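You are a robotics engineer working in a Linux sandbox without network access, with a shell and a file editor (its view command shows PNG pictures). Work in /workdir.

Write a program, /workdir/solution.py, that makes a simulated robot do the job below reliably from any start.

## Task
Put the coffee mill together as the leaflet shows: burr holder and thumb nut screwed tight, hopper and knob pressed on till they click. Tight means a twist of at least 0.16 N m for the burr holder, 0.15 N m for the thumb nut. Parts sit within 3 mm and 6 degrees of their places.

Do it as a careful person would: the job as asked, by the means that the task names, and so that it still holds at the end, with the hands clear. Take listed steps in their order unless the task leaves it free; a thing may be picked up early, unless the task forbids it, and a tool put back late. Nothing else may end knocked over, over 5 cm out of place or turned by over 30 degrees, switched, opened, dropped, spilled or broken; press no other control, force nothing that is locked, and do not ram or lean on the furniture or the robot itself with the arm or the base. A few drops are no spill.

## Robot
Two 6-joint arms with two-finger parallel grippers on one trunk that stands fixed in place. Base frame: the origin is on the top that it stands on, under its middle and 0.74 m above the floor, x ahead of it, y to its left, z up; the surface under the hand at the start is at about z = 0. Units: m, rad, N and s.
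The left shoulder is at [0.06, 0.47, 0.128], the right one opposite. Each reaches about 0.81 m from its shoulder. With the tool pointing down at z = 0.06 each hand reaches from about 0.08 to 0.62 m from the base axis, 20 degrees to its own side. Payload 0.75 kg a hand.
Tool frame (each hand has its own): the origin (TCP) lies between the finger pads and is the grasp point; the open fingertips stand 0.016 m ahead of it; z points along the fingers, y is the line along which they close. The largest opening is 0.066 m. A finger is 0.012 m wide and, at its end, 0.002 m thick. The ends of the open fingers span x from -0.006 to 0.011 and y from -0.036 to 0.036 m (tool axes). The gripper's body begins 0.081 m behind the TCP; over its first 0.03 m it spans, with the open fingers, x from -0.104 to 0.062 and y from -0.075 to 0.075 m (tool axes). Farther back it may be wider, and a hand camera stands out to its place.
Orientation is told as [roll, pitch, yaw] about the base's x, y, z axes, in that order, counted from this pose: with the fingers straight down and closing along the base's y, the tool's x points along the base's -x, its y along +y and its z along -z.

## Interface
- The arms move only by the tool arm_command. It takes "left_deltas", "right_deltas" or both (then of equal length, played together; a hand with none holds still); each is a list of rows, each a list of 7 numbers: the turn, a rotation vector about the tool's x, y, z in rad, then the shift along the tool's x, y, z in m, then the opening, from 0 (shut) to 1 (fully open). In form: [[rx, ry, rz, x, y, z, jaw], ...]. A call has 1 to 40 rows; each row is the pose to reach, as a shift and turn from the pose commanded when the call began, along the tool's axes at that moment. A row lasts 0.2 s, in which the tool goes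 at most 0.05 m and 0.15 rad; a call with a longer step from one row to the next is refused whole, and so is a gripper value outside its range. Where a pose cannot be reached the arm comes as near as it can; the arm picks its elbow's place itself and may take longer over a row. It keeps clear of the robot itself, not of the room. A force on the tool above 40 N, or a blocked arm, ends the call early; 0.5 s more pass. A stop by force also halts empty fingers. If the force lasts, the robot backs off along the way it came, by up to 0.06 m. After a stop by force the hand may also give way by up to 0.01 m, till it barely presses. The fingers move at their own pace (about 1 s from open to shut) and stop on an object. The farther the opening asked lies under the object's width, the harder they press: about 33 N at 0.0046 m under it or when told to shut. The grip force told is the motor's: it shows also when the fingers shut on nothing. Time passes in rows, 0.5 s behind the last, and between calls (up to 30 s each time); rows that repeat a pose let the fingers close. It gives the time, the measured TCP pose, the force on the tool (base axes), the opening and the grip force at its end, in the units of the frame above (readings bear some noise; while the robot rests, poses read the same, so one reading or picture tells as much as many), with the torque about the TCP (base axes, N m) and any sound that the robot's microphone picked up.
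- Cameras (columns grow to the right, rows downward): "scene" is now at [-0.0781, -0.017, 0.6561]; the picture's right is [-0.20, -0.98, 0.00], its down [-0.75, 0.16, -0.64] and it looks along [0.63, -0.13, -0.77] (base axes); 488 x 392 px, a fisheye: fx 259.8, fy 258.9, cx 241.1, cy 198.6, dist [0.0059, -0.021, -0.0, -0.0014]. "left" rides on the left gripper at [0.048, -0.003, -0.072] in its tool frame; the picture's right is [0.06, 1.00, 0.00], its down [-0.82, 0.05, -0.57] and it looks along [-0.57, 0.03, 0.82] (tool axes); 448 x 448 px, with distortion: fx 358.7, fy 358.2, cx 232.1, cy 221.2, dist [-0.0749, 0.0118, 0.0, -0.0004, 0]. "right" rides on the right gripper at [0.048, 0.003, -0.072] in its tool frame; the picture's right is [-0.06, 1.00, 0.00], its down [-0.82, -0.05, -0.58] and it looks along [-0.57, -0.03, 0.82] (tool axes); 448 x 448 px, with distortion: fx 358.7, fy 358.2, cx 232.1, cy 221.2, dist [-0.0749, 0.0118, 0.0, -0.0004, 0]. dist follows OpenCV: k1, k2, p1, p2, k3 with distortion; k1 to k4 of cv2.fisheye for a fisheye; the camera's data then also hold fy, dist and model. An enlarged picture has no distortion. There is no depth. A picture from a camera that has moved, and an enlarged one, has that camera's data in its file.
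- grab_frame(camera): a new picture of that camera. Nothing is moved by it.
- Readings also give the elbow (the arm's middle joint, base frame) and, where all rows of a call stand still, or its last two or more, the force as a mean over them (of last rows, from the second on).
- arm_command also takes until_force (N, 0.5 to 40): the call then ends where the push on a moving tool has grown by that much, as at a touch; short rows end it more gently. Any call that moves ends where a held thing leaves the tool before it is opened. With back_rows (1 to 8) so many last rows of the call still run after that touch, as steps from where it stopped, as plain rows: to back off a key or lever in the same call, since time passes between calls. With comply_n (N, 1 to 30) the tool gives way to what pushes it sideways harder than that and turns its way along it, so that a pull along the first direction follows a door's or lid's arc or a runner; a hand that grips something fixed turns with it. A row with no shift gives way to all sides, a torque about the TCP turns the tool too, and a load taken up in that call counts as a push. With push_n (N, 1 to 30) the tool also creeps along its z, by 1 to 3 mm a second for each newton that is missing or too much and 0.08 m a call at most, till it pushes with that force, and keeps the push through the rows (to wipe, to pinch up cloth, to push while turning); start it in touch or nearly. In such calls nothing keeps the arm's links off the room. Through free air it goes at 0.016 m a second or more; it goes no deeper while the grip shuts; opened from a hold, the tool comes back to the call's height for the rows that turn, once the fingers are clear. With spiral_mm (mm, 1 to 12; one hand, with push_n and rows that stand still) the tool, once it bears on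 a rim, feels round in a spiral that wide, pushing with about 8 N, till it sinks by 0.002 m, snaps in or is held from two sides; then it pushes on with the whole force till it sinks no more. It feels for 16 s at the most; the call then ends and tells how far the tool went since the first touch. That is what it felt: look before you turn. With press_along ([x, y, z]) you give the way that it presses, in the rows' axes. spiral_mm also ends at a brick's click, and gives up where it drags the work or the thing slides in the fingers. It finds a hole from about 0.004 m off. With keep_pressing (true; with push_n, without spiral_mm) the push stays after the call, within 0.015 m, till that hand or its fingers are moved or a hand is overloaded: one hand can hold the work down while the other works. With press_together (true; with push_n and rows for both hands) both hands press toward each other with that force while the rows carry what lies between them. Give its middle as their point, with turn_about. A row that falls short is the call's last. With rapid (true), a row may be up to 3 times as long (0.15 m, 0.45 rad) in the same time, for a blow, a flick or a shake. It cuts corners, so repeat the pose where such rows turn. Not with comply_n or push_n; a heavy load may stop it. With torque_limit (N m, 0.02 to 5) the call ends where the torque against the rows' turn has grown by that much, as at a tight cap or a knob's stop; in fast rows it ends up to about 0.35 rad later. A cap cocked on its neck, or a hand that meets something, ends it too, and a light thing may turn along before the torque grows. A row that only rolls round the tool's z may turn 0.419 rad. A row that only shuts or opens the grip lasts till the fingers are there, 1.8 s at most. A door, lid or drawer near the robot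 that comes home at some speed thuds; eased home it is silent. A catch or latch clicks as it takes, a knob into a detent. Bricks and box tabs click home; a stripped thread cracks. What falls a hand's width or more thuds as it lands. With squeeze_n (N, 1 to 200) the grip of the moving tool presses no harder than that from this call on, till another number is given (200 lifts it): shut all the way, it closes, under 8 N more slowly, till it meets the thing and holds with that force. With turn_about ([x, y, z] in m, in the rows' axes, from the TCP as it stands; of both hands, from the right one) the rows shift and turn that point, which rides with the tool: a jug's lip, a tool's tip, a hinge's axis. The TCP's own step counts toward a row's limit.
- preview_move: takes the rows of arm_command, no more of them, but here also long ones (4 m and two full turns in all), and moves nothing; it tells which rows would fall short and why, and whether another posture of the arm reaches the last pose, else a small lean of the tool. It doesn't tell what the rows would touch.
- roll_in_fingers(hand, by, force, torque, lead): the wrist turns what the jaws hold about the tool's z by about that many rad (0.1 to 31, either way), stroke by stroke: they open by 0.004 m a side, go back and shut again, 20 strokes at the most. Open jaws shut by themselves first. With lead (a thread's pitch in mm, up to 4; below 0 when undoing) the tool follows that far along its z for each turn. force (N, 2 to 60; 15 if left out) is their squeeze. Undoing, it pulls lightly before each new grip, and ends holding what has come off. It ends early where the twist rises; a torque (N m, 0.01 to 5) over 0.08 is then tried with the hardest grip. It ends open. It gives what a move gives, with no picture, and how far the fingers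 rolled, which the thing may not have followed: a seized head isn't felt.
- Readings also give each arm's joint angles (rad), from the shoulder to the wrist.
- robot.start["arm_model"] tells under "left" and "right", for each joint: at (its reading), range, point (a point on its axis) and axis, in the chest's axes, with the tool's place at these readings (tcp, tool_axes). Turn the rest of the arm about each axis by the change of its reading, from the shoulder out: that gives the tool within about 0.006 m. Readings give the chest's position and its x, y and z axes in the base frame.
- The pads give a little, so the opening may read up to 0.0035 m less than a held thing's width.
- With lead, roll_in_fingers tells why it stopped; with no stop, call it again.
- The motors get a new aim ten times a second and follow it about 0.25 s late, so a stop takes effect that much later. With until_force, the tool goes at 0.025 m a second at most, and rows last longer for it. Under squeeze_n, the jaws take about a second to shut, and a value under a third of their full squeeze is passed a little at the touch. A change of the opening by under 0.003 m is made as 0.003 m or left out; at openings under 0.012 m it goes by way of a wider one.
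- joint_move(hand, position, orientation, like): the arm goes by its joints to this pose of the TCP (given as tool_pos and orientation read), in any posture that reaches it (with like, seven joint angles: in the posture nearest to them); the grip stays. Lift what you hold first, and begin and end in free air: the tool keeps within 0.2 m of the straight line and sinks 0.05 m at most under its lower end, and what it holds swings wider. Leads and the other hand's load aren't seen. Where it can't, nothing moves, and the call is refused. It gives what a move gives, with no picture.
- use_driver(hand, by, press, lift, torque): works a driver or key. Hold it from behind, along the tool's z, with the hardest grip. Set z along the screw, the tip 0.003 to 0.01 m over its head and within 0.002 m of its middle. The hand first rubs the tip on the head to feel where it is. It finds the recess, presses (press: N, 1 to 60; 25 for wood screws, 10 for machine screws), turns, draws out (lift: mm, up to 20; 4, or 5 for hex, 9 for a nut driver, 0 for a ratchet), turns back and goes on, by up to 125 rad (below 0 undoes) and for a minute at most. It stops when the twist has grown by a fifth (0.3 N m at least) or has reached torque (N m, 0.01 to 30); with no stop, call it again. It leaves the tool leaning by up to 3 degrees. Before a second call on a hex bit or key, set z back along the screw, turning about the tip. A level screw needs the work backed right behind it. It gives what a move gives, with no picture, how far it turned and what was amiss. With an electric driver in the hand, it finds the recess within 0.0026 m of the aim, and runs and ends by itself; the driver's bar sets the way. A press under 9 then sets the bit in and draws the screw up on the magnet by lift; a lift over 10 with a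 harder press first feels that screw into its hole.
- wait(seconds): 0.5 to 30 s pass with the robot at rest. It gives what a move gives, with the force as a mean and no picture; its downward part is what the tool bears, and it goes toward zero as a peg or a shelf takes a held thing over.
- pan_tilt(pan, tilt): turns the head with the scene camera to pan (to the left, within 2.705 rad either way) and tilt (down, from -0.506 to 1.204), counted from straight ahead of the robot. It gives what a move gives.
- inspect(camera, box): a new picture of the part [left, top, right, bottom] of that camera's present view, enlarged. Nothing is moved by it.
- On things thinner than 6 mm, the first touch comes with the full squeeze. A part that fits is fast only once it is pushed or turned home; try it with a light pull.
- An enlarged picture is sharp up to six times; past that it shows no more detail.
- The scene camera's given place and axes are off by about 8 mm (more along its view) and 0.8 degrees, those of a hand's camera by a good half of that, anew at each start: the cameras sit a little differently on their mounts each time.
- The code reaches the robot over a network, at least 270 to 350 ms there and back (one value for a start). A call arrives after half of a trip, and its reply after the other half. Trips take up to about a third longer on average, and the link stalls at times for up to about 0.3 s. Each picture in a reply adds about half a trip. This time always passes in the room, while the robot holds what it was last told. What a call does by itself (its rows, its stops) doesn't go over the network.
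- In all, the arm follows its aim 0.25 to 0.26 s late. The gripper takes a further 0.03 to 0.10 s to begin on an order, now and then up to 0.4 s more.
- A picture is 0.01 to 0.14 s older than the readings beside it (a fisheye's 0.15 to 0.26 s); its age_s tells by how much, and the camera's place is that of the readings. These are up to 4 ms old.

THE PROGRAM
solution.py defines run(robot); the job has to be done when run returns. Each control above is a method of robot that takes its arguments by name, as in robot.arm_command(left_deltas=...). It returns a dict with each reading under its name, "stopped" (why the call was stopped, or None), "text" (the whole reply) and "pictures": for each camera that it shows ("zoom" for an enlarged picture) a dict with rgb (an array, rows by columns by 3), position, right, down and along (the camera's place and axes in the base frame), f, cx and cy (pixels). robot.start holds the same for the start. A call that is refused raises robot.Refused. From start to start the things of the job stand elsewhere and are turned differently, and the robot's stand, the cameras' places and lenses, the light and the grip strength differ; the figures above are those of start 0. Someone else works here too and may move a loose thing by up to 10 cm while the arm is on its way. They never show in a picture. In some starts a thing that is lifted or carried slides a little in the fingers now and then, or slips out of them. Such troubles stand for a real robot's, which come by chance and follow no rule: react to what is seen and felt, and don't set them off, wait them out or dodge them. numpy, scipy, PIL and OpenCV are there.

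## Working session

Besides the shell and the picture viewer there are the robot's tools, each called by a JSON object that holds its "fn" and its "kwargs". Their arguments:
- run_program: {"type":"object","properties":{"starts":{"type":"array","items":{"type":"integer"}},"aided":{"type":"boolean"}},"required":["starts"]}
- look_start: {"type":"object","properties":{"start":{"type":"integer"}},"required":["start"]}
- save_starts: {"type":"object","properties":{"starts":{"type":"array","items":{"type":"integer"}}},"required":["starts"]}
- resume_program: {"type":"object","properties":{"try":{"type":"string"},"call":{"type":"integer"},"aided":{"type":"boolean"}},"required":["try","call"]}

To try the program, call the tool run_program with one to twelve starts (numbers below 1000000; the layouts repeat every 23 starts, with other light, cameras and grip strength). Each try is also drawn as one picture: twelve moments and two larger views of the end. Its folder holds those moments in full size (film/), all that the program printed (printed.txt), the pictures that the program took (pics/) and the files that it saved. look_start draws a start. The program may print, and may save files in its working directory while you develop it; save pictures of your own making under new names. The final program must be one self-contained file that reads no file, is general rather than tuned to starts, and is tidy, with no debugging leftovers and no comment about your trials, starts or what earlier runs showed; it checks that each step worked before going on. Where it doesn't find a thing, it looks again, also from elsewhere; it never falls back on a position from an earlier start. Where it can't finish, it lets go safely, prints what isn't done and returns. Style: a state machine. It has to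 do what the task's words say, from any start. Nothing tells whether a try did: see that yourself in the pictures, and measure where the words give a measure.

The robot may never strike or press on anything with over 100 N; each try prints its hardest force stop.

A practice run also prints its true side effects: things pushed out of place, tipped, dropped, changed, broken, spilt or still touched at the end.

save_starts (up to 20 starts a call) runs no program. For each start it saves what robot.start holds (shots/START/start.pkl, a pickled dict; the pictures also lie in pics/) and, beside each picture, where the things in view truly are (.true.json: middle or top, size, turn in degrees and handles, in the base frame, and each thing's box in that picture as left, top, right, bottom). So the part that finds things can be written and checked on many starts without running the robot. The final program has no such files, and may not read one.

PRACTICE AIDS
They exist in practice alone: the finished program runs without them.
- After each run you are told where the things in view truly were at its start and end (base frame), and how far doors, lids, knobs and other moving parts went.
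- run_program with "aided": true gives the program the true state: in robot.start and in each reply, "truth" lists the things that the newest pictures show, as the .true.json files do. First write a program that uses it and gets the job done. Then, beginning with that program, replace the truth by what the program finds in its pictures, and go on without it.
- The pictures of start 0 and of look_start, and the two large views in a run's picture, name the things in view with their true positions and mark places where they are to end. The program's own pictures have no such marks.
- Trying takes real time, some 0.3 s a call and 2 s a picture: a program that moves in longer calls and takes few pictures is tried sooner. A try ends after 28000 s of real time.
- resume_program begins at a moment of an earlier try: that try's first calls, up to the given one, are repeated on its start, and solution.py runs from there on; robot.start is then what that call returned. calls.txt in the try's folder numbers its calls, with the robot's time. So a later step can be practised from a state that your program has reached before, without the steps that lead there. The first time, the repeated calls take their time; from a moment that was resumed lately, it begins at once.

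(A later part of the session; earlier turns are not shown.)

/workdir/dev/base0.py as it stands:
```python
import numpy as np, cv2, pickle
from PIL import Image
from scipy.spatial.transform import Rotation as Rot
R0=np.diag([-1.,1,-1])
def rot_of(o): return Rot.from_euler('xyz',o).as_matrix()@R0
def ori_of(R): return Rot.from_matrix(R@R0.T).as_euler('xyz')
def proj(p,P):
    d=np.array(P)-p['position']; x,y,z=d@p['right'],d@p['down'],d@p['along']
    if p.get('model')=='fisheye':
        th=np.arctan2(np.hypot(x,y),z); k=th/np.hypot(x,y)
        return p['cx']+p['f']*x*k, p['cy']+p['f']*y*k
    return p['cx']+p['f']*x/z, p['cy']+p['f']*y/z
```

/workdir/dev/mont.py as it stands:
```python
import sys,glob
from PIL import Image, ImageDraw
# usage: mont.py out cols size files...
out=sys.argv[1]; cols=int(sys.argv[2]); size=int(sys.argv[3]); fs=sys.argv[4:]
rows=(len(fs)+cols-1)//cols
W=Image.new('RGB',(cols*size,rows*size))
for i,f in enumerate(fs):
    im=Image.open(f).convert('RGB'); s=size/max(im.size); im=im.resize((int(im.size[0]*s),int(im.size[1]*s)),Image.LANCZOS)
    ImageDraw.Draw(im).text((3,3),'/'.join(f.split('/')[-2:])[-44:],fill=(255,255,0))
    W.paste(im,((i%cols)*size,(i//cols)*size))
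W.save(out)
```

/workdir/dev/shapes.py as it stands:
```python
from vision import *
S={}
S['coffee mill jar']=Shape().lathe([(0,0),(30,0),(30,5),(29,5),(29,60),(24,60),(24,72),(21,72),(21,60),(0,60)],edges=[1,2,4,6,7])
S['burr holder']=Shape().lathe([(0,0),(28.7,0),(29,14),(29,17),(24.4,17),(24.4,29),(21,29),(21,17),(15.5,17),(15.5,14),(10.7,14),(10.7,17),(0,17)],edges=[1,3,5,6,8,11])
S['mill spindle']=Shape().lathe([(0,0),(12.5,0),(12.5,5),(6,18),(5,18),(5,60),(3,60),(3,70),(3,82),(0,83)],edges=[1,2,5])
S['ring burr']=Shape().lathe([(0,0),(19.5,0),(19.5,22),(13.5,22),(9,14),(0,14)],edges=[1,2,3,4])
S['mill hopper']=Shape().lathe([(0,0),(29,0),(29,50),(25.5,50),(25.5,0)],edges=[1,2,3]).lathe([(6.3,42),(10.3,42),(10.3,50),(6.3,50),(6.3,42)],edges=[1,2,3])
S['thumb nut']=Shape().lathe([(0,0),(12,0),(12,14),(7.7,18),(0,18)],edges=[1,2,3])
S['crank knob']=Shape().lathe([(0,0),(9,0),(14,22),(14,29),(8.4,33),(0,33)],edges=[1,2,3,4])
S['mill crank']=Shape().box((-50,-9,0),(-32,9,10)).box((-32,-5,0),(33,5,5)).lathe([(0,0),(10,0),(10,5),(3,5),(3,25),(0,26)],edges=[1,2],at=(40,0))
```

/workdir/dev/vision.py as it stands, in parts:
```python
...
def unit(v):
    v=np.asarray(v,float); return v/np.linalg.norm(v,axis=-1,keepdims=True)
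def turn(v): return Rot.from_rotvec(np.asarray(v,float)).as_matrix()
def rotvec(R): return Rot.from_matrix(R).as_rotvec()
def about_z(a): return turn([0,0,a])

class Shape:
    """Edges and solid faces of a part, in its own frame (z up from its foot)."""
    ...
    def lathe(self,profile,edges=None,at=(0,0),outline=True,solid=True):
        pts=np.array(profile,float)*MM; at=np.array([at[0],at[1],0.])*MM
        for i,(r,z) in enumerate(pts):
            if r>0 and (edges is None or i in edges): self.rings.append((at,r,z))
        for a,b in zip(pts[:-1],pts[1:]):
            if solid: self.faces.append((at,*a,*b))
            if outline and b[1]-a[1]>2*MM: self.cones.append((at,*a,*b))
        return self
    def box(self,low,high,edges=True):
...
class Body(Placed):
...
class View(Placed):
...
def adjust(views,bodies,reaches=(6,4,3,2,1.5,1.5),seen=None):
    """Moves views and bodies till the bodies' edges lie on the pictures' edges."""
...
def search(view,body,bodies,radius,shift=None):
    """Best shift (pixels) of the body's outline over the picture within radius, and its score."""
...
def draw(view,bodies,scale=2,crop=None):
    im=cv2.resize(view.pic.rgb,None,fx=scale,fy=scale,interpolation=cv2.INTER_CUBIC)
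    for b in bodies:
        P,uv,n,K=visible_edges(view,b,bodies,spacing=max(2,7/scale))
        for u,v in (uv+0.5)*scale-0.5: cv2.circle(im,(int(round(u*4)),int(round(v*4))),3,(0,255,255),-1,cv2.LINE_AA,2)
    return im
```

View /tmp/m1.png

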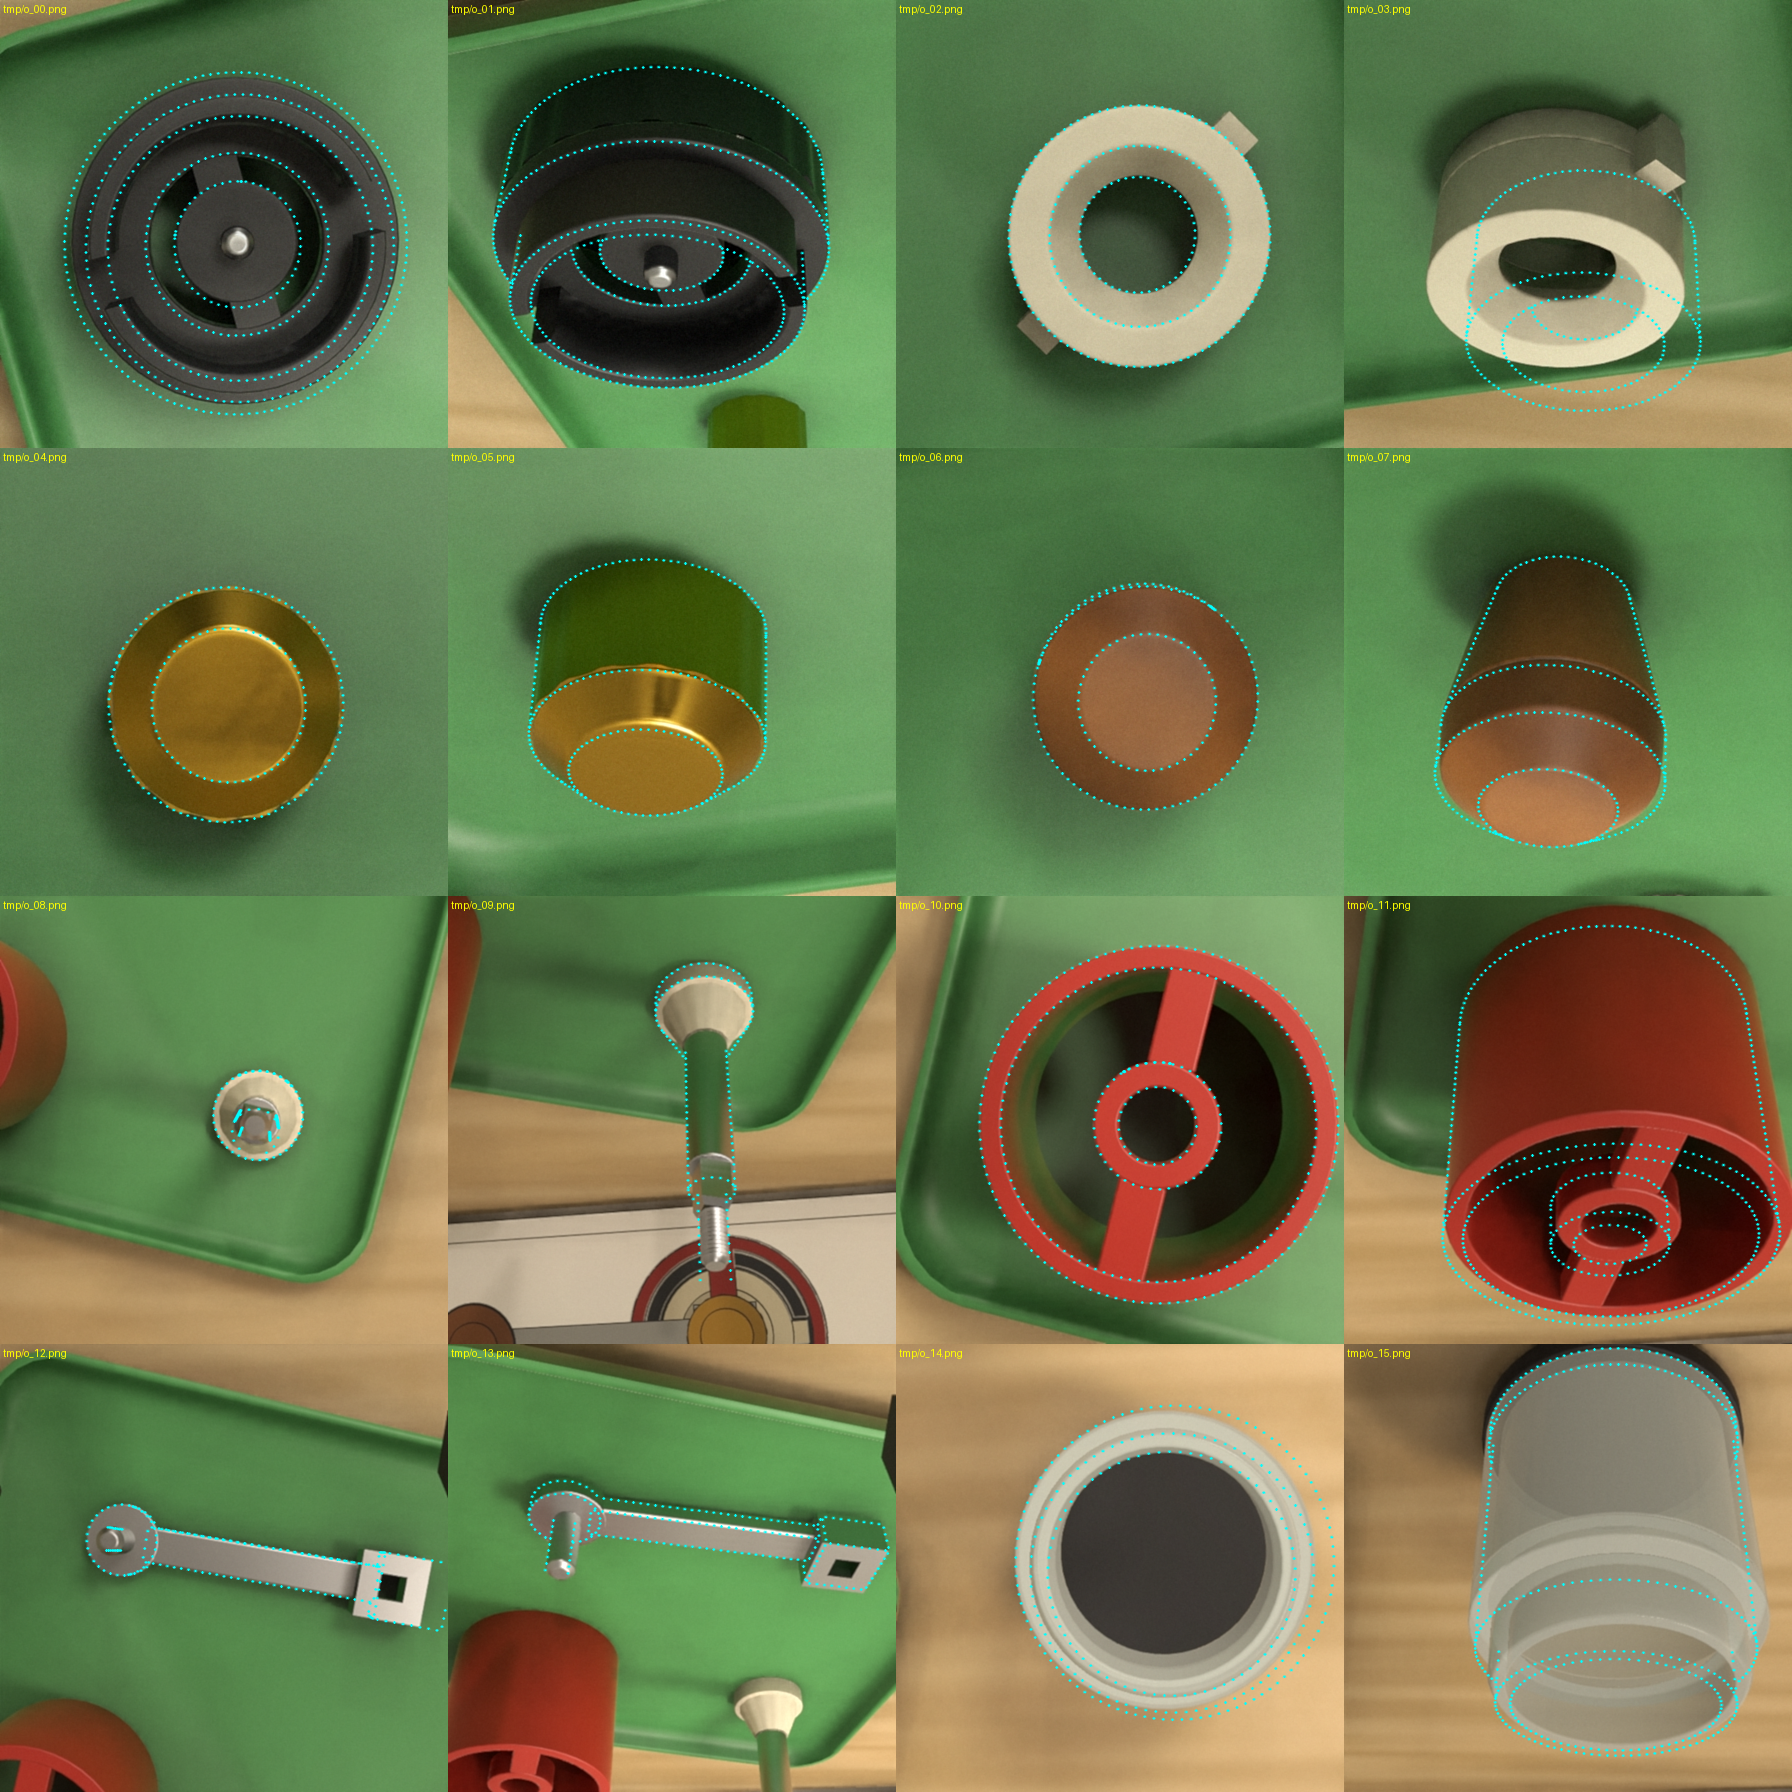

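```bash
cd /workdir; cat > dev/cal1.py <<'EOF'
import sys,json,glob,pickle; sys.path.insert(0,'dev')
from shapes import *
from base0 import rot_of
from PIL import Image
np.set_printoptions(precision=1,suppress=True,linewidth=200)
S['burr holder']=Shape().lathe([(0,0),(28.7,0),(29,14),(29,17),(25,17),(25,29),(21,29),(21,17),(15.5,17),(15.5,14),(10.7,14),(10.7,17),(0,17)],edges=[1,3,5])
S['mill crank']=Shape().box((-50,-9,0),(-32,9,10)).box((-32,-5,0),(31,5,5)).lathe([(0,0),(10,0),(10,5),(3,5),(3,25),(0,26)],edges=[2],at=(40,0))
S['coffee mill jar']=Shape().lathe([(0,0),(30,0),(30,5),(29,5),(29,60),(24,60),(24,72),(21,72),(21,60),(0,60)],edges=[1,4,6])
out={}
for run in sorted(glob.glob('runs/006_*')):
    D=pickle.load(open(run+'/cal.pkl','rb'))
    T={t['name']:t for t in D['start']['truth']}
    print(run); out[run]=[]
    for k,e in enumerate(D['log']):
        bodies=[Body(S[n],about_z(np.radians(T[n]['yaw'])),[*T[n]['centre'][:2],T[n]['foot_top_z'][0]],[.0003,.0003,0,0,0,.005]) for n in S if n in T]
        v=View(e['pic'],[.015]*3+[.06]*3); R0=v.R.copy(); p0=v.p.copy()
        best=None
        for roll in (-0.07,-0.035,0,0.035,0.07):
          for dz in (-0.008,0.0,0.008):
            v.R=R0@about_z(roll); v.p=p0+dz*R0[:,2]
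            sc=[search(v,b,bodies,50)[2] for b in bodies]
            sc=[cv2.dilate(s,np.ones((5,5))) for s in sc if s is not None]
            s=sum(sc)/len(sc); y,x=np.unravel_index(s.argmax(),s.shape)
            if best is None or s.max()>best[0]: best=(s.max(),v.R@turn([(y-50)/358,-(x-50)/358,0]),v.p.copy())
        v.R,v.p=best[1:]
        obs,res=adjust([v],bodies,reaches=(5,4,3,3,2,2,1.5,1.5))
        r=np.concatenate(res); w=np.concatenate([o[5] for o in obs])
        h=e['hand']; Rt=rot_of(e['r'][h+'_orientation']); pt=np.array(e['r'][h+'_tool_pos'])
        dR=v.R@R0.T; tcp=v.p+dR@(pt-p0)
        print(h[0],k,'fit',round(np.mean((abs(r)<0.7)&(w>0.3)),2),len(obs),'q',np.round(np.array(e['r'][h+'_joint angles'])[[0,1,3,4,5,6]],1),'dTCP',(tcp-pt)*1000,'dR base',np.degrees(rotvec(dR)),'dR tool',np.degrees(rotvec(dR)@Rt))
        out[run].append(dict(hand=h,R=v.R,p=v.p,R0=R0,p0=p0,r=e['r'],fit=np.mean((abs(r)<0.7)&(w>0.3))))
        if run.endswith('t2'): Image.fromarray(draw(v,bodies,1)).save(f'/tmp/c_{k:02d}.png')
pickle.dump(out,open('dev/cal1.pkl','wb'))
EOF
time python3 dev/cal1.py > /tmp/cal1.txt; sed 's/  */ /g' /tmp/cal1.txt | head -58; python3 dev/mont.py /tmp/m1.png 3 448 /tmp/c_0[0-2].png /tmp/c_1[4-6].png
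```

```text
runs/006_start10
l 0 fit 0.68 4 q [0.6 0.1 1.8 0.4 1.4 0.6] dTCP [-6.6 2.7 3.9] dR base [-1.4 0.2 1.4] dR tool [ 1.8 0. -1. ]
l 1 fit 0.65 4 q [1. 0.3 1.4 0. 1.5 2.2] dTCP [-9.1 -8.9 1.7] dR base [-1.5 0.3 1.1] dR tool [ 0.3 1.5 -1. ]
l 2 fit 0.66 4 q [1. 0.2 1.4 0. 1.5 1.9] dTCP [-11.1 -6.8 2.4] dR base [-1.5 0.3 1.1] dR tool [ 0.7 1.4 -1.1]
l 3 fit 0.73 4 q [ 1.4 0.2 1.6 -0.3 1.6 1.4] dTCP [-13.6 1.1 -1.9] dR base [-1.3 0.5 0.7] dR tool [ 1. 0.8 -0.8]
l 4 fit 0.6 4 q [ 1.2 0.2 1.6 -0.2 1.6 0.8] dTCP [-9.6 4.2 3.7] dR base [-1.5 0.8 0.6] dR tool [ 1.7 0.2 -0.6]
l 5 fit 0.75 4 q [ 1.3 -0.2 2.1 -0.3 1.2 1.3] dTCP [-12.6 2.5 -1.1] dR base [-1.6 0.5 0.8] dR tool [ 1.3 0.3 -1.2]
l 6 fit 0.67 6 q [ 0.9 -0.2 1.8 -0. 1.5 0.1] dTCP [-4.1 3.6 2.3] dR base [-1.1 0.4 1. ] dR tool [ 1.1 -0.5 -1. ]
l 7 fit 0.69 4 q [1.1 0.1 1.3 0. 1.7 1.7] dTCP [-12. -3.3 5.1] dR base [-1.7 0.9 0.5] dR tool [ 0.9 1.7 -0.5]
l 8 fit 0.72 4 q [0.9 0.7 0.7 0.2 2. 2.1] dTCP [-8.9 -9.1 0.9] dR base [-1. -0.1 0.8] dR tool [ 0.4 1.1 -0.5]
l 9 fit 0.66 5 q [0.8 0.3 1.2 0.1 2. 0.3] dTCP [0.8 1.3 7.2] dR base [-0.5 1.6 1. ] dR tool [ 1.6 1.1 -0.5]
l 10 fit 0.65 4 q [1. 0. 1.7 0. 1.5 1.1] dTCP [-12.4 1.3 1.6] dR base [-1.7 0. 1. ] dR tool [ 1.8 0.1 -1. ]
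l 11 fit 0.67 4 q [0.8 0.2 1.4 0.2 1.7 0.8] dTCP [-6.7 2.9 4.8] dR base [-1.6 0.7 0.8] dR tool [ 1.8 0.7 -0.3]
l 12 fit 0.72 7 q [ 1.2 -0.2 1.9 -0.3 1.5 0.1] dTCP [-4.9 4.5 2.8] dR base [-1.3 0.4 1. ] dR tool [ 1. -0.7 -1.2]
l 13 fit 0.76 4 q [ 1.4 -0. 1.7 -0.3 1.5 1.7] dTCP [-15. -0.2 -2.4] dR base [-1.5 0.5 0.6] dR tool [ 1.1 0.9 -0.9]
r 14 fit 0.71 3 q [ 0.4 -0.1 1.6 0.1 1.9 0.4] dTCP [ 0.2 -0.7 4.2] dR base [ 2. 1.1 -2.7] dR tool [-2.8 1.1 2. ]
r 15 fit 0.64 3 q [0.7 0.2 1.4 0. 1.9 1.6] dTCP [-2. 4.8 3.5] dR base [ 1.4 0.6 -3. ] dR tool [-0.4 2.3 2.4]
r 16 fit 0.61 4 q [-0.2 -0.8 2.3 0.2 1.4 -0.9] dTCP [-1.3 -2.6 3.3] dR base [ 2.4 -0.5 -2.4] dR tool [-0.7 -2. 2.7]
r 17 fit 0.59 3 q [ 1.1 -0.1 2. -0.3 1.5 1.5] dTCP [-10.4 2.2 -1.2] dR base [ 1.6 0.1 -2.6] dR tool [-0.7 1.4 2.7]
r 18 fit 0.56 3 q [ 1.1 -0.3 2.1 -0.3 1.4 1.7] dTCP [-11. 3.5 -1.1] dR base [ 1.7 0.2 -2.5] dR tool [-0.5 1.2 2.8]
r 19 fit 0.57 3 q [ 0.8 -0.3 2.1 -0.3 1.4 0.3] dTCP [-7.3 1.5 2.6] dR base [ 1.8 0.5 -3.3] dR tool [-1.9 0.4 3.3]
r 20 fit 0.74 3 q [ 0.1 -0.4 2. 0.4 1.6 0.9] dTCP [-1.8 3.7 6.2] dR base [ 1.7 0.4 -2.5] dR tool [-1.7 0.9 2.4]
r 21 fit 0.6 3 q [ 0.9 -0.7 2.4 -0.2 1.3 0.9] dTCP [-10.2 5. 0.2] dR base [ 1.7 0.5 -3.4] dR tool [-0.7 0.6 3.7]
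r 22 fit 0.65 4 q [ 0.5 -0.1 1.7 -0.2 1.8 -0.6] dTCP [ 0.6 -1.1 0.4] dR base [ 1.6 0.6 -2.6] dR tool [-2.1 -1. 2.1]
r 23 fit 0.64 3 q [ 0.9 -0.4 2. -0.2 1.4 2.2] dTCP [-5.5 6.7 3. ] dR base [ 1.6 1.5 -2.2] dR tool [0.9 1.4 2.7]
r 24 fit 0.63 4 q [ 0.8 -0.5 2.2 -0.3 1.5 -0.1] dTCP [-5.1 -4.5 2.7] dR base [ 3.3 0.9 -2.2] dR tool [-2.9 -1.2 2.6]
r 25 fit 0.65 3 q [ 0.6 -0.5 2.2 -0.1 1. 2.5] dTCP [-0.3 4.7 4.3] dR base [ 2.4 1.3 -2.4] dR tool [1.2 1. 3.4]
r 26 fit 0.52 5 q [ 0.2 -0.4 2. -0. 1.6 -0.6] dTCP [-1.9 0.1 1.3] dR base [ 2.1 -0.1 -2.9] dR tool [-1.3 -1.7 2.9]
r 27 fit 0.63 3 q [ 0.6 -0.2 1.9 0. 1.4 1.5] dTCP [-3.9 5.9 3.4] dR base [ 1.6 0.7 -3.3] dR tool [-0.5 1.7 3.2]
runs/006_start13
l 0 fit 0.63 4 q [0.5 0.1 1.8 0.4 1.4 0.5] dTCP [ 5.7 -0.1 -14.6] dR base [0. 0.7 2.7] dR tool [ 0.8 -0. -2.7]
l 1 fit 0.61 4 q [0.9 0.2 1.4 0. 1.5 2.1] dTCP [ 0.3 6.6 -9.2] dR base [-1.7 0.6 2.8] dR tool [ 0.1 1.8 -2.8]
l 2 fit 0.6 4 q [ 0.9 0.2 1.5 -0. 1.5 1.8] dTCP [ 2.3 4.7 -9.3] dR base [-1.2 0.3 2.8] dR tool [ 0.5 1.2 -2.8]
l 3 fit 0.7 4 q [ 1.3 0.2 1.7 -0.4 1.5 1.4] dTCP [ 7.6 1.4 -8.8] dR base [-2. -0.9 1.9] dR tool [ 1.3 -0.2 -2.6]
l 4 fit 0.61 4 q [ 1.1 0.1 1.7 -0.2 1.5 0.7] dTCP [ 8.8 -1.2 -10.7] dR base [-1.7 -0.9 1.9] dR tool [ 1.2 -0.9 -2.3]
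l 5 fit 0.65 4 q [ 1.1 -0.2 2.1 -0.3 1.1 1.1] dTCP [ 9.4 -3.6 -7.3] dR base [-1.8 0. 2.1] dR tool [ 1.2 -0.2 -2.5]
l 6 fit 0.64 5 q [ 0.7 -0.2 1.8 0. 1.5 -0. ] dTCP [ 7.1 -5.9 -11.7] dR base [-1.2 -1. 2.8] dR tool [ 0.2 -1.6 -2.7]
l 7 fit 0.63 4 q [ 1. 0.1 1.4 -0. 1.6 1.6] dTCP [ 2.8 3.7 -11.2] dR base [-1.2 -0.4 2.9] dR tool [ 1.2 0.4 -2.9]
l 8 fit 0.69 5 q [0.7 0.2 1.2 0.1 2. 0.2] dTCP [ 8.2 3.5 -15.6] dR base [-1.7 -0.4 2.5] dR tool [ 1.9 -1.2 -2. ]
l 9 fit 0.64 4 q [ 0.9 -0. 1.7 0. 1.5 1. ] dTCP [ 4.9 0.7 -13.1] dR base [-1.3 -1.2 2.7] dR tool [ 1.4 -1.1 -2.7]
l 10 fit 0.65 4 q [1. 0.7 0.6 0. 2.2 1.7] dTCP [ 0.1 7.8 -12.6] dR base [-0.5 -0.9 2.8] dR tool [ 0.9 0.5 -2.7]
l 11 fit 0.65 4 q [0.7 0.2 1.4 0.2 1.8 0.7] dTCP [ 8. 4.7 -13.1] dR base [-1.2 1. 2.6] dR tool [ 2. 1. -2.1]
l 12 fit 0.69 7 q [ 1. -0.3 1.9 -0.3 1.5 -0.1] dTCP [ 7.9 -9.6 -8.5] dR base [-2. -0.6 2.2] dR tool [ 0.3 -1.3 -2.7]
l 13 fit 0.69 4 q [ 1.3 -0.1 1.8 -0.3 1.4 1.6] dTCP [ 6.6 0.7 -9.5] dR base [-2. -0.4 2.3] dR tool [ 1.3 0.1 -2.8]
r 14 fit 0.49 3 q [0.5 0.1 1.5 0.1 1.9 0.5] dTCP [10.3 11.3 -0.6] dR base [-0.4 4.3 4.4] dR tool [ 1.6 4.3 -4.1]
r 15 fit 0.65 3 q [0.7 0.4 1.1 0. 1.9 1.7] dTCP [-2.7 3.5 -0.5] dR base [1.4 2.2 4.1] dR tool [ 0.9 1. -4.7]
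r 16 fit 0.56 6 q [ 0.2 -0.7 2.3 0.2 1.3 -0.6] dTCP [-3.3 0.3 0.1] dR base [-0.4 -0.9 4.1] dR tool [-0.3 -0.3 -4.2]
r 17 fit 0.54 3 q [ 1.1 0. 1.8 -0.3 1.6 1.5] dTCP [-5.8 3.3 -3.2] dR base [-1.6 2.6 2.9] dR tool [ 1.3 1. -3.9]
r 18 fit 0.57 3 q [ 1.1 -0.1 1.9 -0.3 1.4 1.8] dTCP [-3.3 3.1 -1.9] dR base [-1.3 2.4 3.1] dR tool [ 1.3 1.1 -3.8]
r 19 fit 0.59 3 q [ 0.9 -0.2 2. -0.3 1.4 0.3] dTCP [-4.8 -1.4 -0.6] dR base [-0.7 2.2 3.8] dR tool [-0.5 1. -4.3]
r 20 fit 0.69 3 q [ 0.3 -0.3 1.9 0.4 1.5 1. ] dTCP [-0.4 3.7 1.1] dR base [ 0.9 -0.7 4.5] dR tool [ 0.3 1.3 -4.4]
r 21 fit 0.65 3 q [ 1. -0.5 2.2 -0.3 1.2 1. ] dTCP [-3.8 -0.7 0.6] dR base [-1.1 1.9 3.9] dR tool [-0. 1.8 -4.1]
r 22 fit 0.63 4 q [ 0.6 0.1 1.5 -0.1 1.8 -0.5] dTCP [-5.3 -3.7 -2.3] dR base [1.7 1. 4.5] dR tool [-0.3 -0.9 -4.8]
r 23 fit 0.62 3 q [ 1. -0.3 1.9 -0.2 1.3 2.2] dTCP [-2.5 4.1 -0.2] dR base [-1. 1.3 4.2] dR tool [ 1.5 0.6 -4.2]
r 24 fit 0.6 4 q [ 0.9 -0.4 2. -0.3 1.5 0. ] dTCP [-3.4 -3.1 -0.3] dR base [-0.6 2. 4.1] dR tool [-1. 0.5 -4.5]
r 25 fit 0.67 3 q [ 0.7 -0.3 2.1 -0.1 0.9 2.7] dTCP [2.2 1.1 0.7] dR base [-0.2 0.7 3.8] dR tool [ 1.7 0.6 -3.4]
r 26 fit 0.32 7 q [ 0.4 -0.3 1.9 0. 1.6 -0.5] dTCP [ 2.2 -1. 5.2] dR base [0.9 1.4 4.9] dR tool [-1.6 0.2 -4.9]
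r 27 fit 0.61 3 q [ 0.7 -0.1 1.8 0. 1.4 1.6] dTCP [-2.2 3.4 0.5] dR base [0.5 1.7 4.1] dR tool [ 1. 1.5 -4.1]
real	1m7.160s
user	1m6.879s
sys	0m0.242s
```

View /tmp/m1.png

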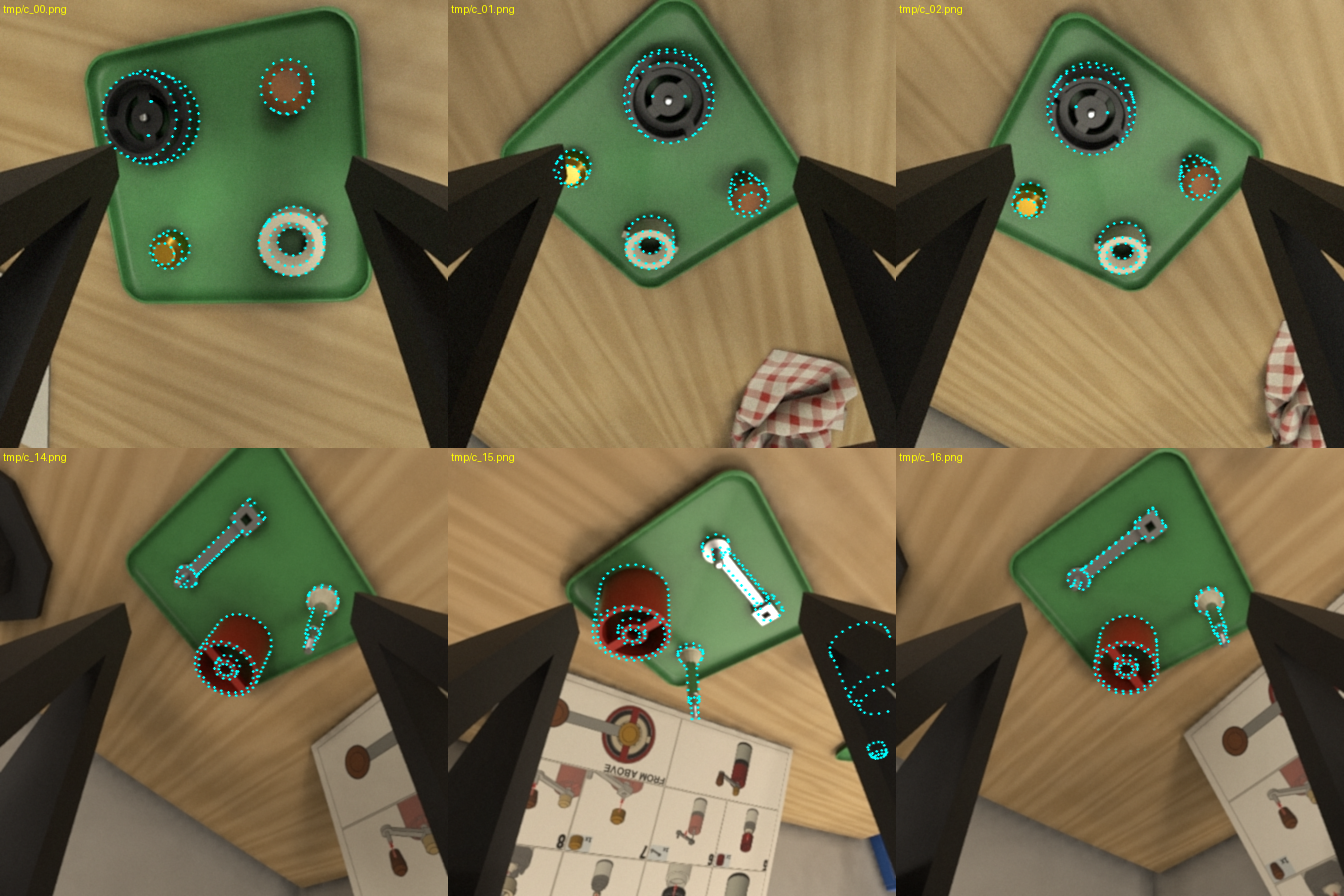

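```bash
cd /workdir; cat > dev/cal2.py <<'EOF'
import sys,pickle; sys.path.insert(0,'dev')
from vision import *
from base0 import rot_of
np.set_printoptions(precision=1,suppress=True,linewidth=200)
out=pickle.load(open('dev/cal1.pkl','rb'))
J6=[0,1,3,4,5,6]
def chain(m,q):
    R=np.eye(3); t=np.array([0,0,0.128]); ax=[];pt=[]
    for j in J6:
        a=R@unit(m['axis'][j]); p=R@np.array(m['point'][j])+t
        ax.append(a); pt.append(p)
        Q=turn(a*(q[j]-m['at'][j])); R=Q@R; t=Q@(t-p)+p
    return np.array(ax),np.array(pt),R@np.array(m['tool_axes']).T,R@np.array(m['tcp'])+t
for run,L in out.items():
    st=pickle.load(open(run+'/cal.pkl','rb'))['start']
    for h in ('left','right'):
        m=st['arm_model'][h]; A=[];b=[];W=[];fk=[]
        for e in L:
            if e['hand']!=h or e['fit']<0.5: continue
            ax,pt,Rt,tcp=chain(m,e['r'][h+'_joint angles'])
            fk.append(np.r_[(tcp-e['r'][h+'_tool_pos'])*1000,np.degrees(rotvec(Rt@rot_of(e['r'][h+'_orientation']).T))])
            c=np.array([*e['p'][:2]-0,0]); c=e['p']+e['R'][:,2]*0.27   # point looked at
            dR=e['R']@e['R0'].T; d=e['p']+dR@(c-e['p0'])-c
            J=np.vstack([np.cross(ax,c-pt).T,ax.T])
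            M=np.block([[Rt,np.cross(Rt.T,c-e['p0']).T],[np.zeros((3,3)),Rt]])
            g=np.array([0,0,-1.]); hand=tcp-Rt[:,2]*0.11
            tq=np.array([ax[k]@np.cross(hand-pt[k],g) for k in range(6)])
            tq[1]+=0.8*ax[1]@np.cross(pt[3]-pt[1],g); tq[2]+=0.5*ax[2]@np.cross(pt[3]-pt[2],g)
            A.append(np.c_[J,M,(J*tq)[:,1:5]]); b.append(np.r_[d,rotvec(dR)]); W.append([1/.001]*3+[1/.006]*3)
        A=np.vstack(A);b=np.concatenate(b);W=np.concatenate(W)
        for ncol in (12,16):
            pr=np.array([.04]*6+[.004]*3+[.008]*3+[.1]*4)[:ncol]
            a=A[:,:ncol]
            x=np.linalg.solve((a*W[:,None]**2).T@a+np.diag(1/pr**2),(a*W[:,None]**2).T@b)
            r=(b-a@x).reshape(-1,6)
            print(run[-7:],h[0],'dq',np.degrees(x[:6]),'cam',x[6:9]*1000,np.degrees(x[9:12]),np.degrees(x[12:]),'rms',r[:,:3].std(0)*1000,np.degrees(r[:,3:].std(0)))
        print('    fk err',np.abs(fk).max(0))
EOF
python3 dev/cal2.py | sed 's/  */ /g'
```

```text
start10 l dq [ 0.1 0.1 0.2 1. -0.9 0.9] cam [ 7.7 5.8 -4.2] [ 0.4 0.1 -0.1] [] rms [0.6 0.6 1. ] [0.3 0.4 0.2]
start10 l dq [ 0.1 -0.6 0.1 1. -1. 0.9] cam [ 7.4 5.5 -4.2] [ 0.4 0.2 -0.1] [ 0.9 0.5 2. -3.9] rms [0.6 0.4 1. ] [0.2 0.4 0.2]
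 fk err [0.3 0.3 0.7 0.1 0.1 0.1]
start10 r dq [-0.7 0.2 0. 1.8 -0.5 1.9] cam [ 5.5 -1.7 -4.2] [-0.2 -0.2 0.1] [] rms [0.5 0.5 1.2] [0.4 0.4 0.4]
start10 r dq [-0.7 -0.2 0.1 1.8 -0.5 2. ] cam [ 5.3 -1.8 -4.4] [-0.3 -0.2 0.1] [ 1.1 -0. 0.6 -0.7] rms [0.5 0.5 1. ] [0.4 0.4 0.4]
 fk err [0.4 0.6 0.4 0.1 0.1 0.2]
start13 l dq [ 0.4 0.2 -0. 0.3 -1.1 2.9] cam [-8.2 5.4 9.9] [ 0.3 0.1 -0.2] [] rms [0.7 1.5 1. ] [0.5 0.7 0.2]
start13 l dq [ 0.4 -0.8 0.9 0.3 -1.4 2.9] cam [-8.6 5.1 8.9] [ 0.2 0.1 -0.2] [ 1.3 -1.2 -2. -4.1] rms [0.6 1.4 0.6] [0.5 0.6 0.2]
 fk err [0.5 0.6 0.8 0.1 0.1 0.1]
start13 r dq [-0.4 0.1 -0.1 1.1 0.3 -4.5] cam [3.4 1.2 0. ] [ 0.6 0.1 -0.2] [] rms [0.5 0.3 0.9] [0.3 0.3 0.2]
start13 r dq [-0.4 -0. -0.1 1.1 0.3 -4.5] cam [3.3 1.2 0.3] [ 0.6 0.1 -0.2] [ 0.2 -0.2 1.8 -0.4] rms [0.5 0.4 0.9] [0.3 0.3 0.2]
 fk err [0.3 0.4 0.5 0.1 0.1 0.1]
start18 l dq [ 0.4 0.5 -0.5 -1. 0.3 1.5] cam [ 5.1 -1.7 -6.2] [ 0.2 0. -0.1] [] rms [0.3 0.4 1.1] [0.6 0.8 0.2]
start18 l dq [ 0.4 1. -1.1 -0.9 0.2 1.5] cam [ 5.3 -1.5 -6.6] [ 0.2 -0.1 -0.1] [-0.6 1.5 -1.5 -3.3] rms [0.4 0.5 1. ] [0.6 0.8 0.2]
 fk err [0.6 0.5 0.6 0.1 0.1 0.1]
start18 r dq [ 0.2 0.5 -0.5 -0.7 0.3 2.8] cam [-2.4 1.6 0.9] [-0.2 0.3 0.1] [] rms [0.4 0.4 1. ] [0.2 0.3 0.3]
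start18 r dq [ 0.2 0.8 -0.2 -0.7 0.1 2.8] cam [-2.2 1.6 -0.1] [-0.2 0.2 0.1] [-0.7 -0.4 -3.8 -2.4] rms [0.4 0.5 0.9] [0.2 0.3 0.3]
 fk err [0.4 0.5 0.5 0.1 0.1 0.1]
_start2 l dq [-0.3 0.1 -0.4 1.8 -0.2 3.5] cam [ 0.4 1.3 -3.3] [ 0.1 0.4 -0.1] [] rms [0.6 0.8 0.9] [0.3 0.3 0.2]
_start2 l dq [-0.2 -0. 0.7 1.8 -0.1 3.5] cam [ 0.2 1.2 -2.7] [ 0.1 0.4 -0.1] [ 0.1 -3.1 4.3 1.7] rms [0.5 0.7 0.9] [0.3 0.3 0.1]
 fk err [0.4 0.5 0.6 0.1 0.1 0.1]
_start2 r dq [-0.2 0.5 -0.8 -0.4 1.6 1.3] cam [-0. -2. -6.2] [-0.1 0.4 0.1] [] rms [0.4 0.7 1.3] [0.2 0.2 0.2]
_start2 r dq [-0.3 1.3 -1.3 -0.3 1.5 1.2] cam [ 0.5 -2. -6.2] [-0. 0.3 0.1] [-1.7 1.1 -0.8 -1.3] rms [0.4 0.6 0.8] [0.3 0.2 0.2]
 fk err [0.5 0.3 0.7 0.1 0.1 0.1]
```

```bash
cd /workdir
cat dev/base0.py > solution.py; cat >> solution.py <<'EOF'
def run(robot):
    T={t['name']:t for t in robot.start['truth']}
    log=[]
    def shot(hand,tag,box=None):
        r=robot.wait(seconds=0.5)
        g=robot.grab_frame(camera=hand) if box is None else robot.inspect(camera=hand,box=box)
        p=g['pictures'][hand if box is None else 'zoom']
        log.append(dict(hand=hand,tag=tag,r=r,pic=p)); Image.fromarray(p['rgb']).save(f'{tag}.png')
        return p
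    robot.joint_move(hand='left',position=[0.2,0.3,0.15],orientation=[0,0,-1.2])
    robot.joint_move(hand='right',position=[0.17,-0.2,0.15],orientation=[0,0,1.5])
    for o in (1,0.75,0.5,0.25,0):
        robot.arm_command(left_deltas=[[0]*6+[o]]*4,right_deltas=[[0]*6+[o]]*4)
        for h in ('left','right'): shot(h,f'f_{h}_{o}')
    robot.arm_command(left_deltas=[[0]*6+[1]]*4,right_deltas=[[0]*6+[1]]*4)
    robot.joint_move(hand='right',position=[0.2,-0.15,0.2],orientation=[0,-0.96,1.5])
    for k,y in enumerate((-1.57,0,-0.8)):
        robot.joint_move(hand='left',position=[0.22,0.1,0.14],orientation=[0,0,y])
        shot('right',f'h_{k}')
    robot.joint_move(hand='left',position=[0.2,0.4,0.2],orientation=[0,0,0])
    robot.joint_move(hand='right',position=[0.2,-0.4,0.2],orientation=[0,0,0])
    for hand,names in (('left',[('crank knob',-0.4),('ring burr',0.4),('thumb nut',-0.4),('burr holder',-0.4)]),('right',[('mill hopper',0.7),('mill spindle',0.5),('mill crank',0.0),('coffee mill jar',0.8)])):
        for n,yaw in names:
            c=np.array(T[n]['centre']); pitch=-0.72; dist=0.27 if n in('ring burr','thumb nut','mill spindle','mill hopper') else 0.22
            R=rot_of([0,pitch,yaw])
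            cam=np.array([0.048,0,-0.072]); al=np.array([-0.57,0,0.82])
            pos=c-R@(cam+al*dist)
            pos[2]=max(pos[2],0.075)
            try:
                robot.joint_move(hand=hand,position=list(pos+[0,0,0.08]),orientation=[0,pitch,yaw])
                robot.joint_move(hand=hand,position=list(pos),orientation=[0,pitch,yaw])
            except robot.Refused as e:
                print(n,'refused',e); continue
            p=shot(hand,'w_'+n.split()[-1])
            u,v=proj(p,c)
            s=int(max(T[n]['size'])/dist*358*0.5+24)
            shot(hand,'s_'+n.split()[-1],[int(u-s),int(v-s),int(u+s),int(v+s)])
        robot.joint_move(hand=hand,position=[0.2,0.4 if hand=='left' else -0.4,0.25],orientation=[0,0,0])
    pickle.dump(dict(start=robot.start,log=log),open('log.pkl','wb'))
EOF
```

```text
(no output)
```

{"fn": "run_program", "kwargs": {"starts": [2], "aided": true}}

```text
start 2: the program ran to its end; ended at 120 s after 90 calls; force stops 0; side effects: none; picture: runs/007_start2/film.png
truly, at the start (base frame, m): coffee mill jar middle [0.295, -0.132, 0.036], turned 67.0 degrees; mill spindle middle [0.403, -0.272, 0.045], turned 73.0 degrees; ring burr middle [0.372, 0.181, 0.015], turned 142.0 degrees; mill crank middle [0.305, -0.294, 0.017], turned -103.0 degrees; burr holder middle [0.323, 0.071, 0.019], turned 112.0 degrees; mill hopper middle [0.373, -0.357, 0.029], turned 73.0 degrees; thumb nut middle [0.407, 0.102, 0.013], turned 112.0 degrees; crank knob middle [0.286, 0.153, 0.021], turned 112.0 degrees; dish tray middle [0.346, 0.125, 0.006], turned -68.0 degrees; dish tray middle [0.345, -0.306, 0.006], turned -107.0 degrees; leaflet middle [0.592, -0.2, 0.133], turned -86.0 degrees
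truly, at the end (base frame, m): coffee mill jar middle [0.295, -0.132, 0.036], turned 67.0 degrees; mill spindle middle [0.403, -0.272, 0.045], turned 73.0 degrees; ring burr middle [0.372, 0.181, 0.015], turned 142.0 degrees; mill crank middle [0.305, -0.294, 0.017], turned -103.0 degrees; burr holder middle [0.323, 0.071, 0.019], turned 112.0 degrees; mill hopper middle [0.373, -0.357, 0.029], turned 73.0 degrees; thumb nut middle [0.407, 0.102, 0.013], turned 112.0 degrees; crank knob middle [0.286, 0.153, 0.021], turned 112.0 degrees; checked tea towel middle [0.309, 0.545, 0.021], its own corners [[0.298, 0.549, 0.001], [0.382, 0.611, 0.001], [0.266, 0.634, 0.001], [0.289, 0.378, 0.001]], 29% lying open; dish tray middle [0.345, -0.306, 0.006], turned -107.0 degrees; dish tray middle [0.346, 0.125, 0.006], turned -68.0 degrees
```

```bash
cd /workdir; d=$(ls -d runs/007*); python3 dev/mont.py /tmp/m1.png 4 448 $d/h_*.png $d/f_right_0.5.png $d/s_*.png
```

```text
(no output)
```

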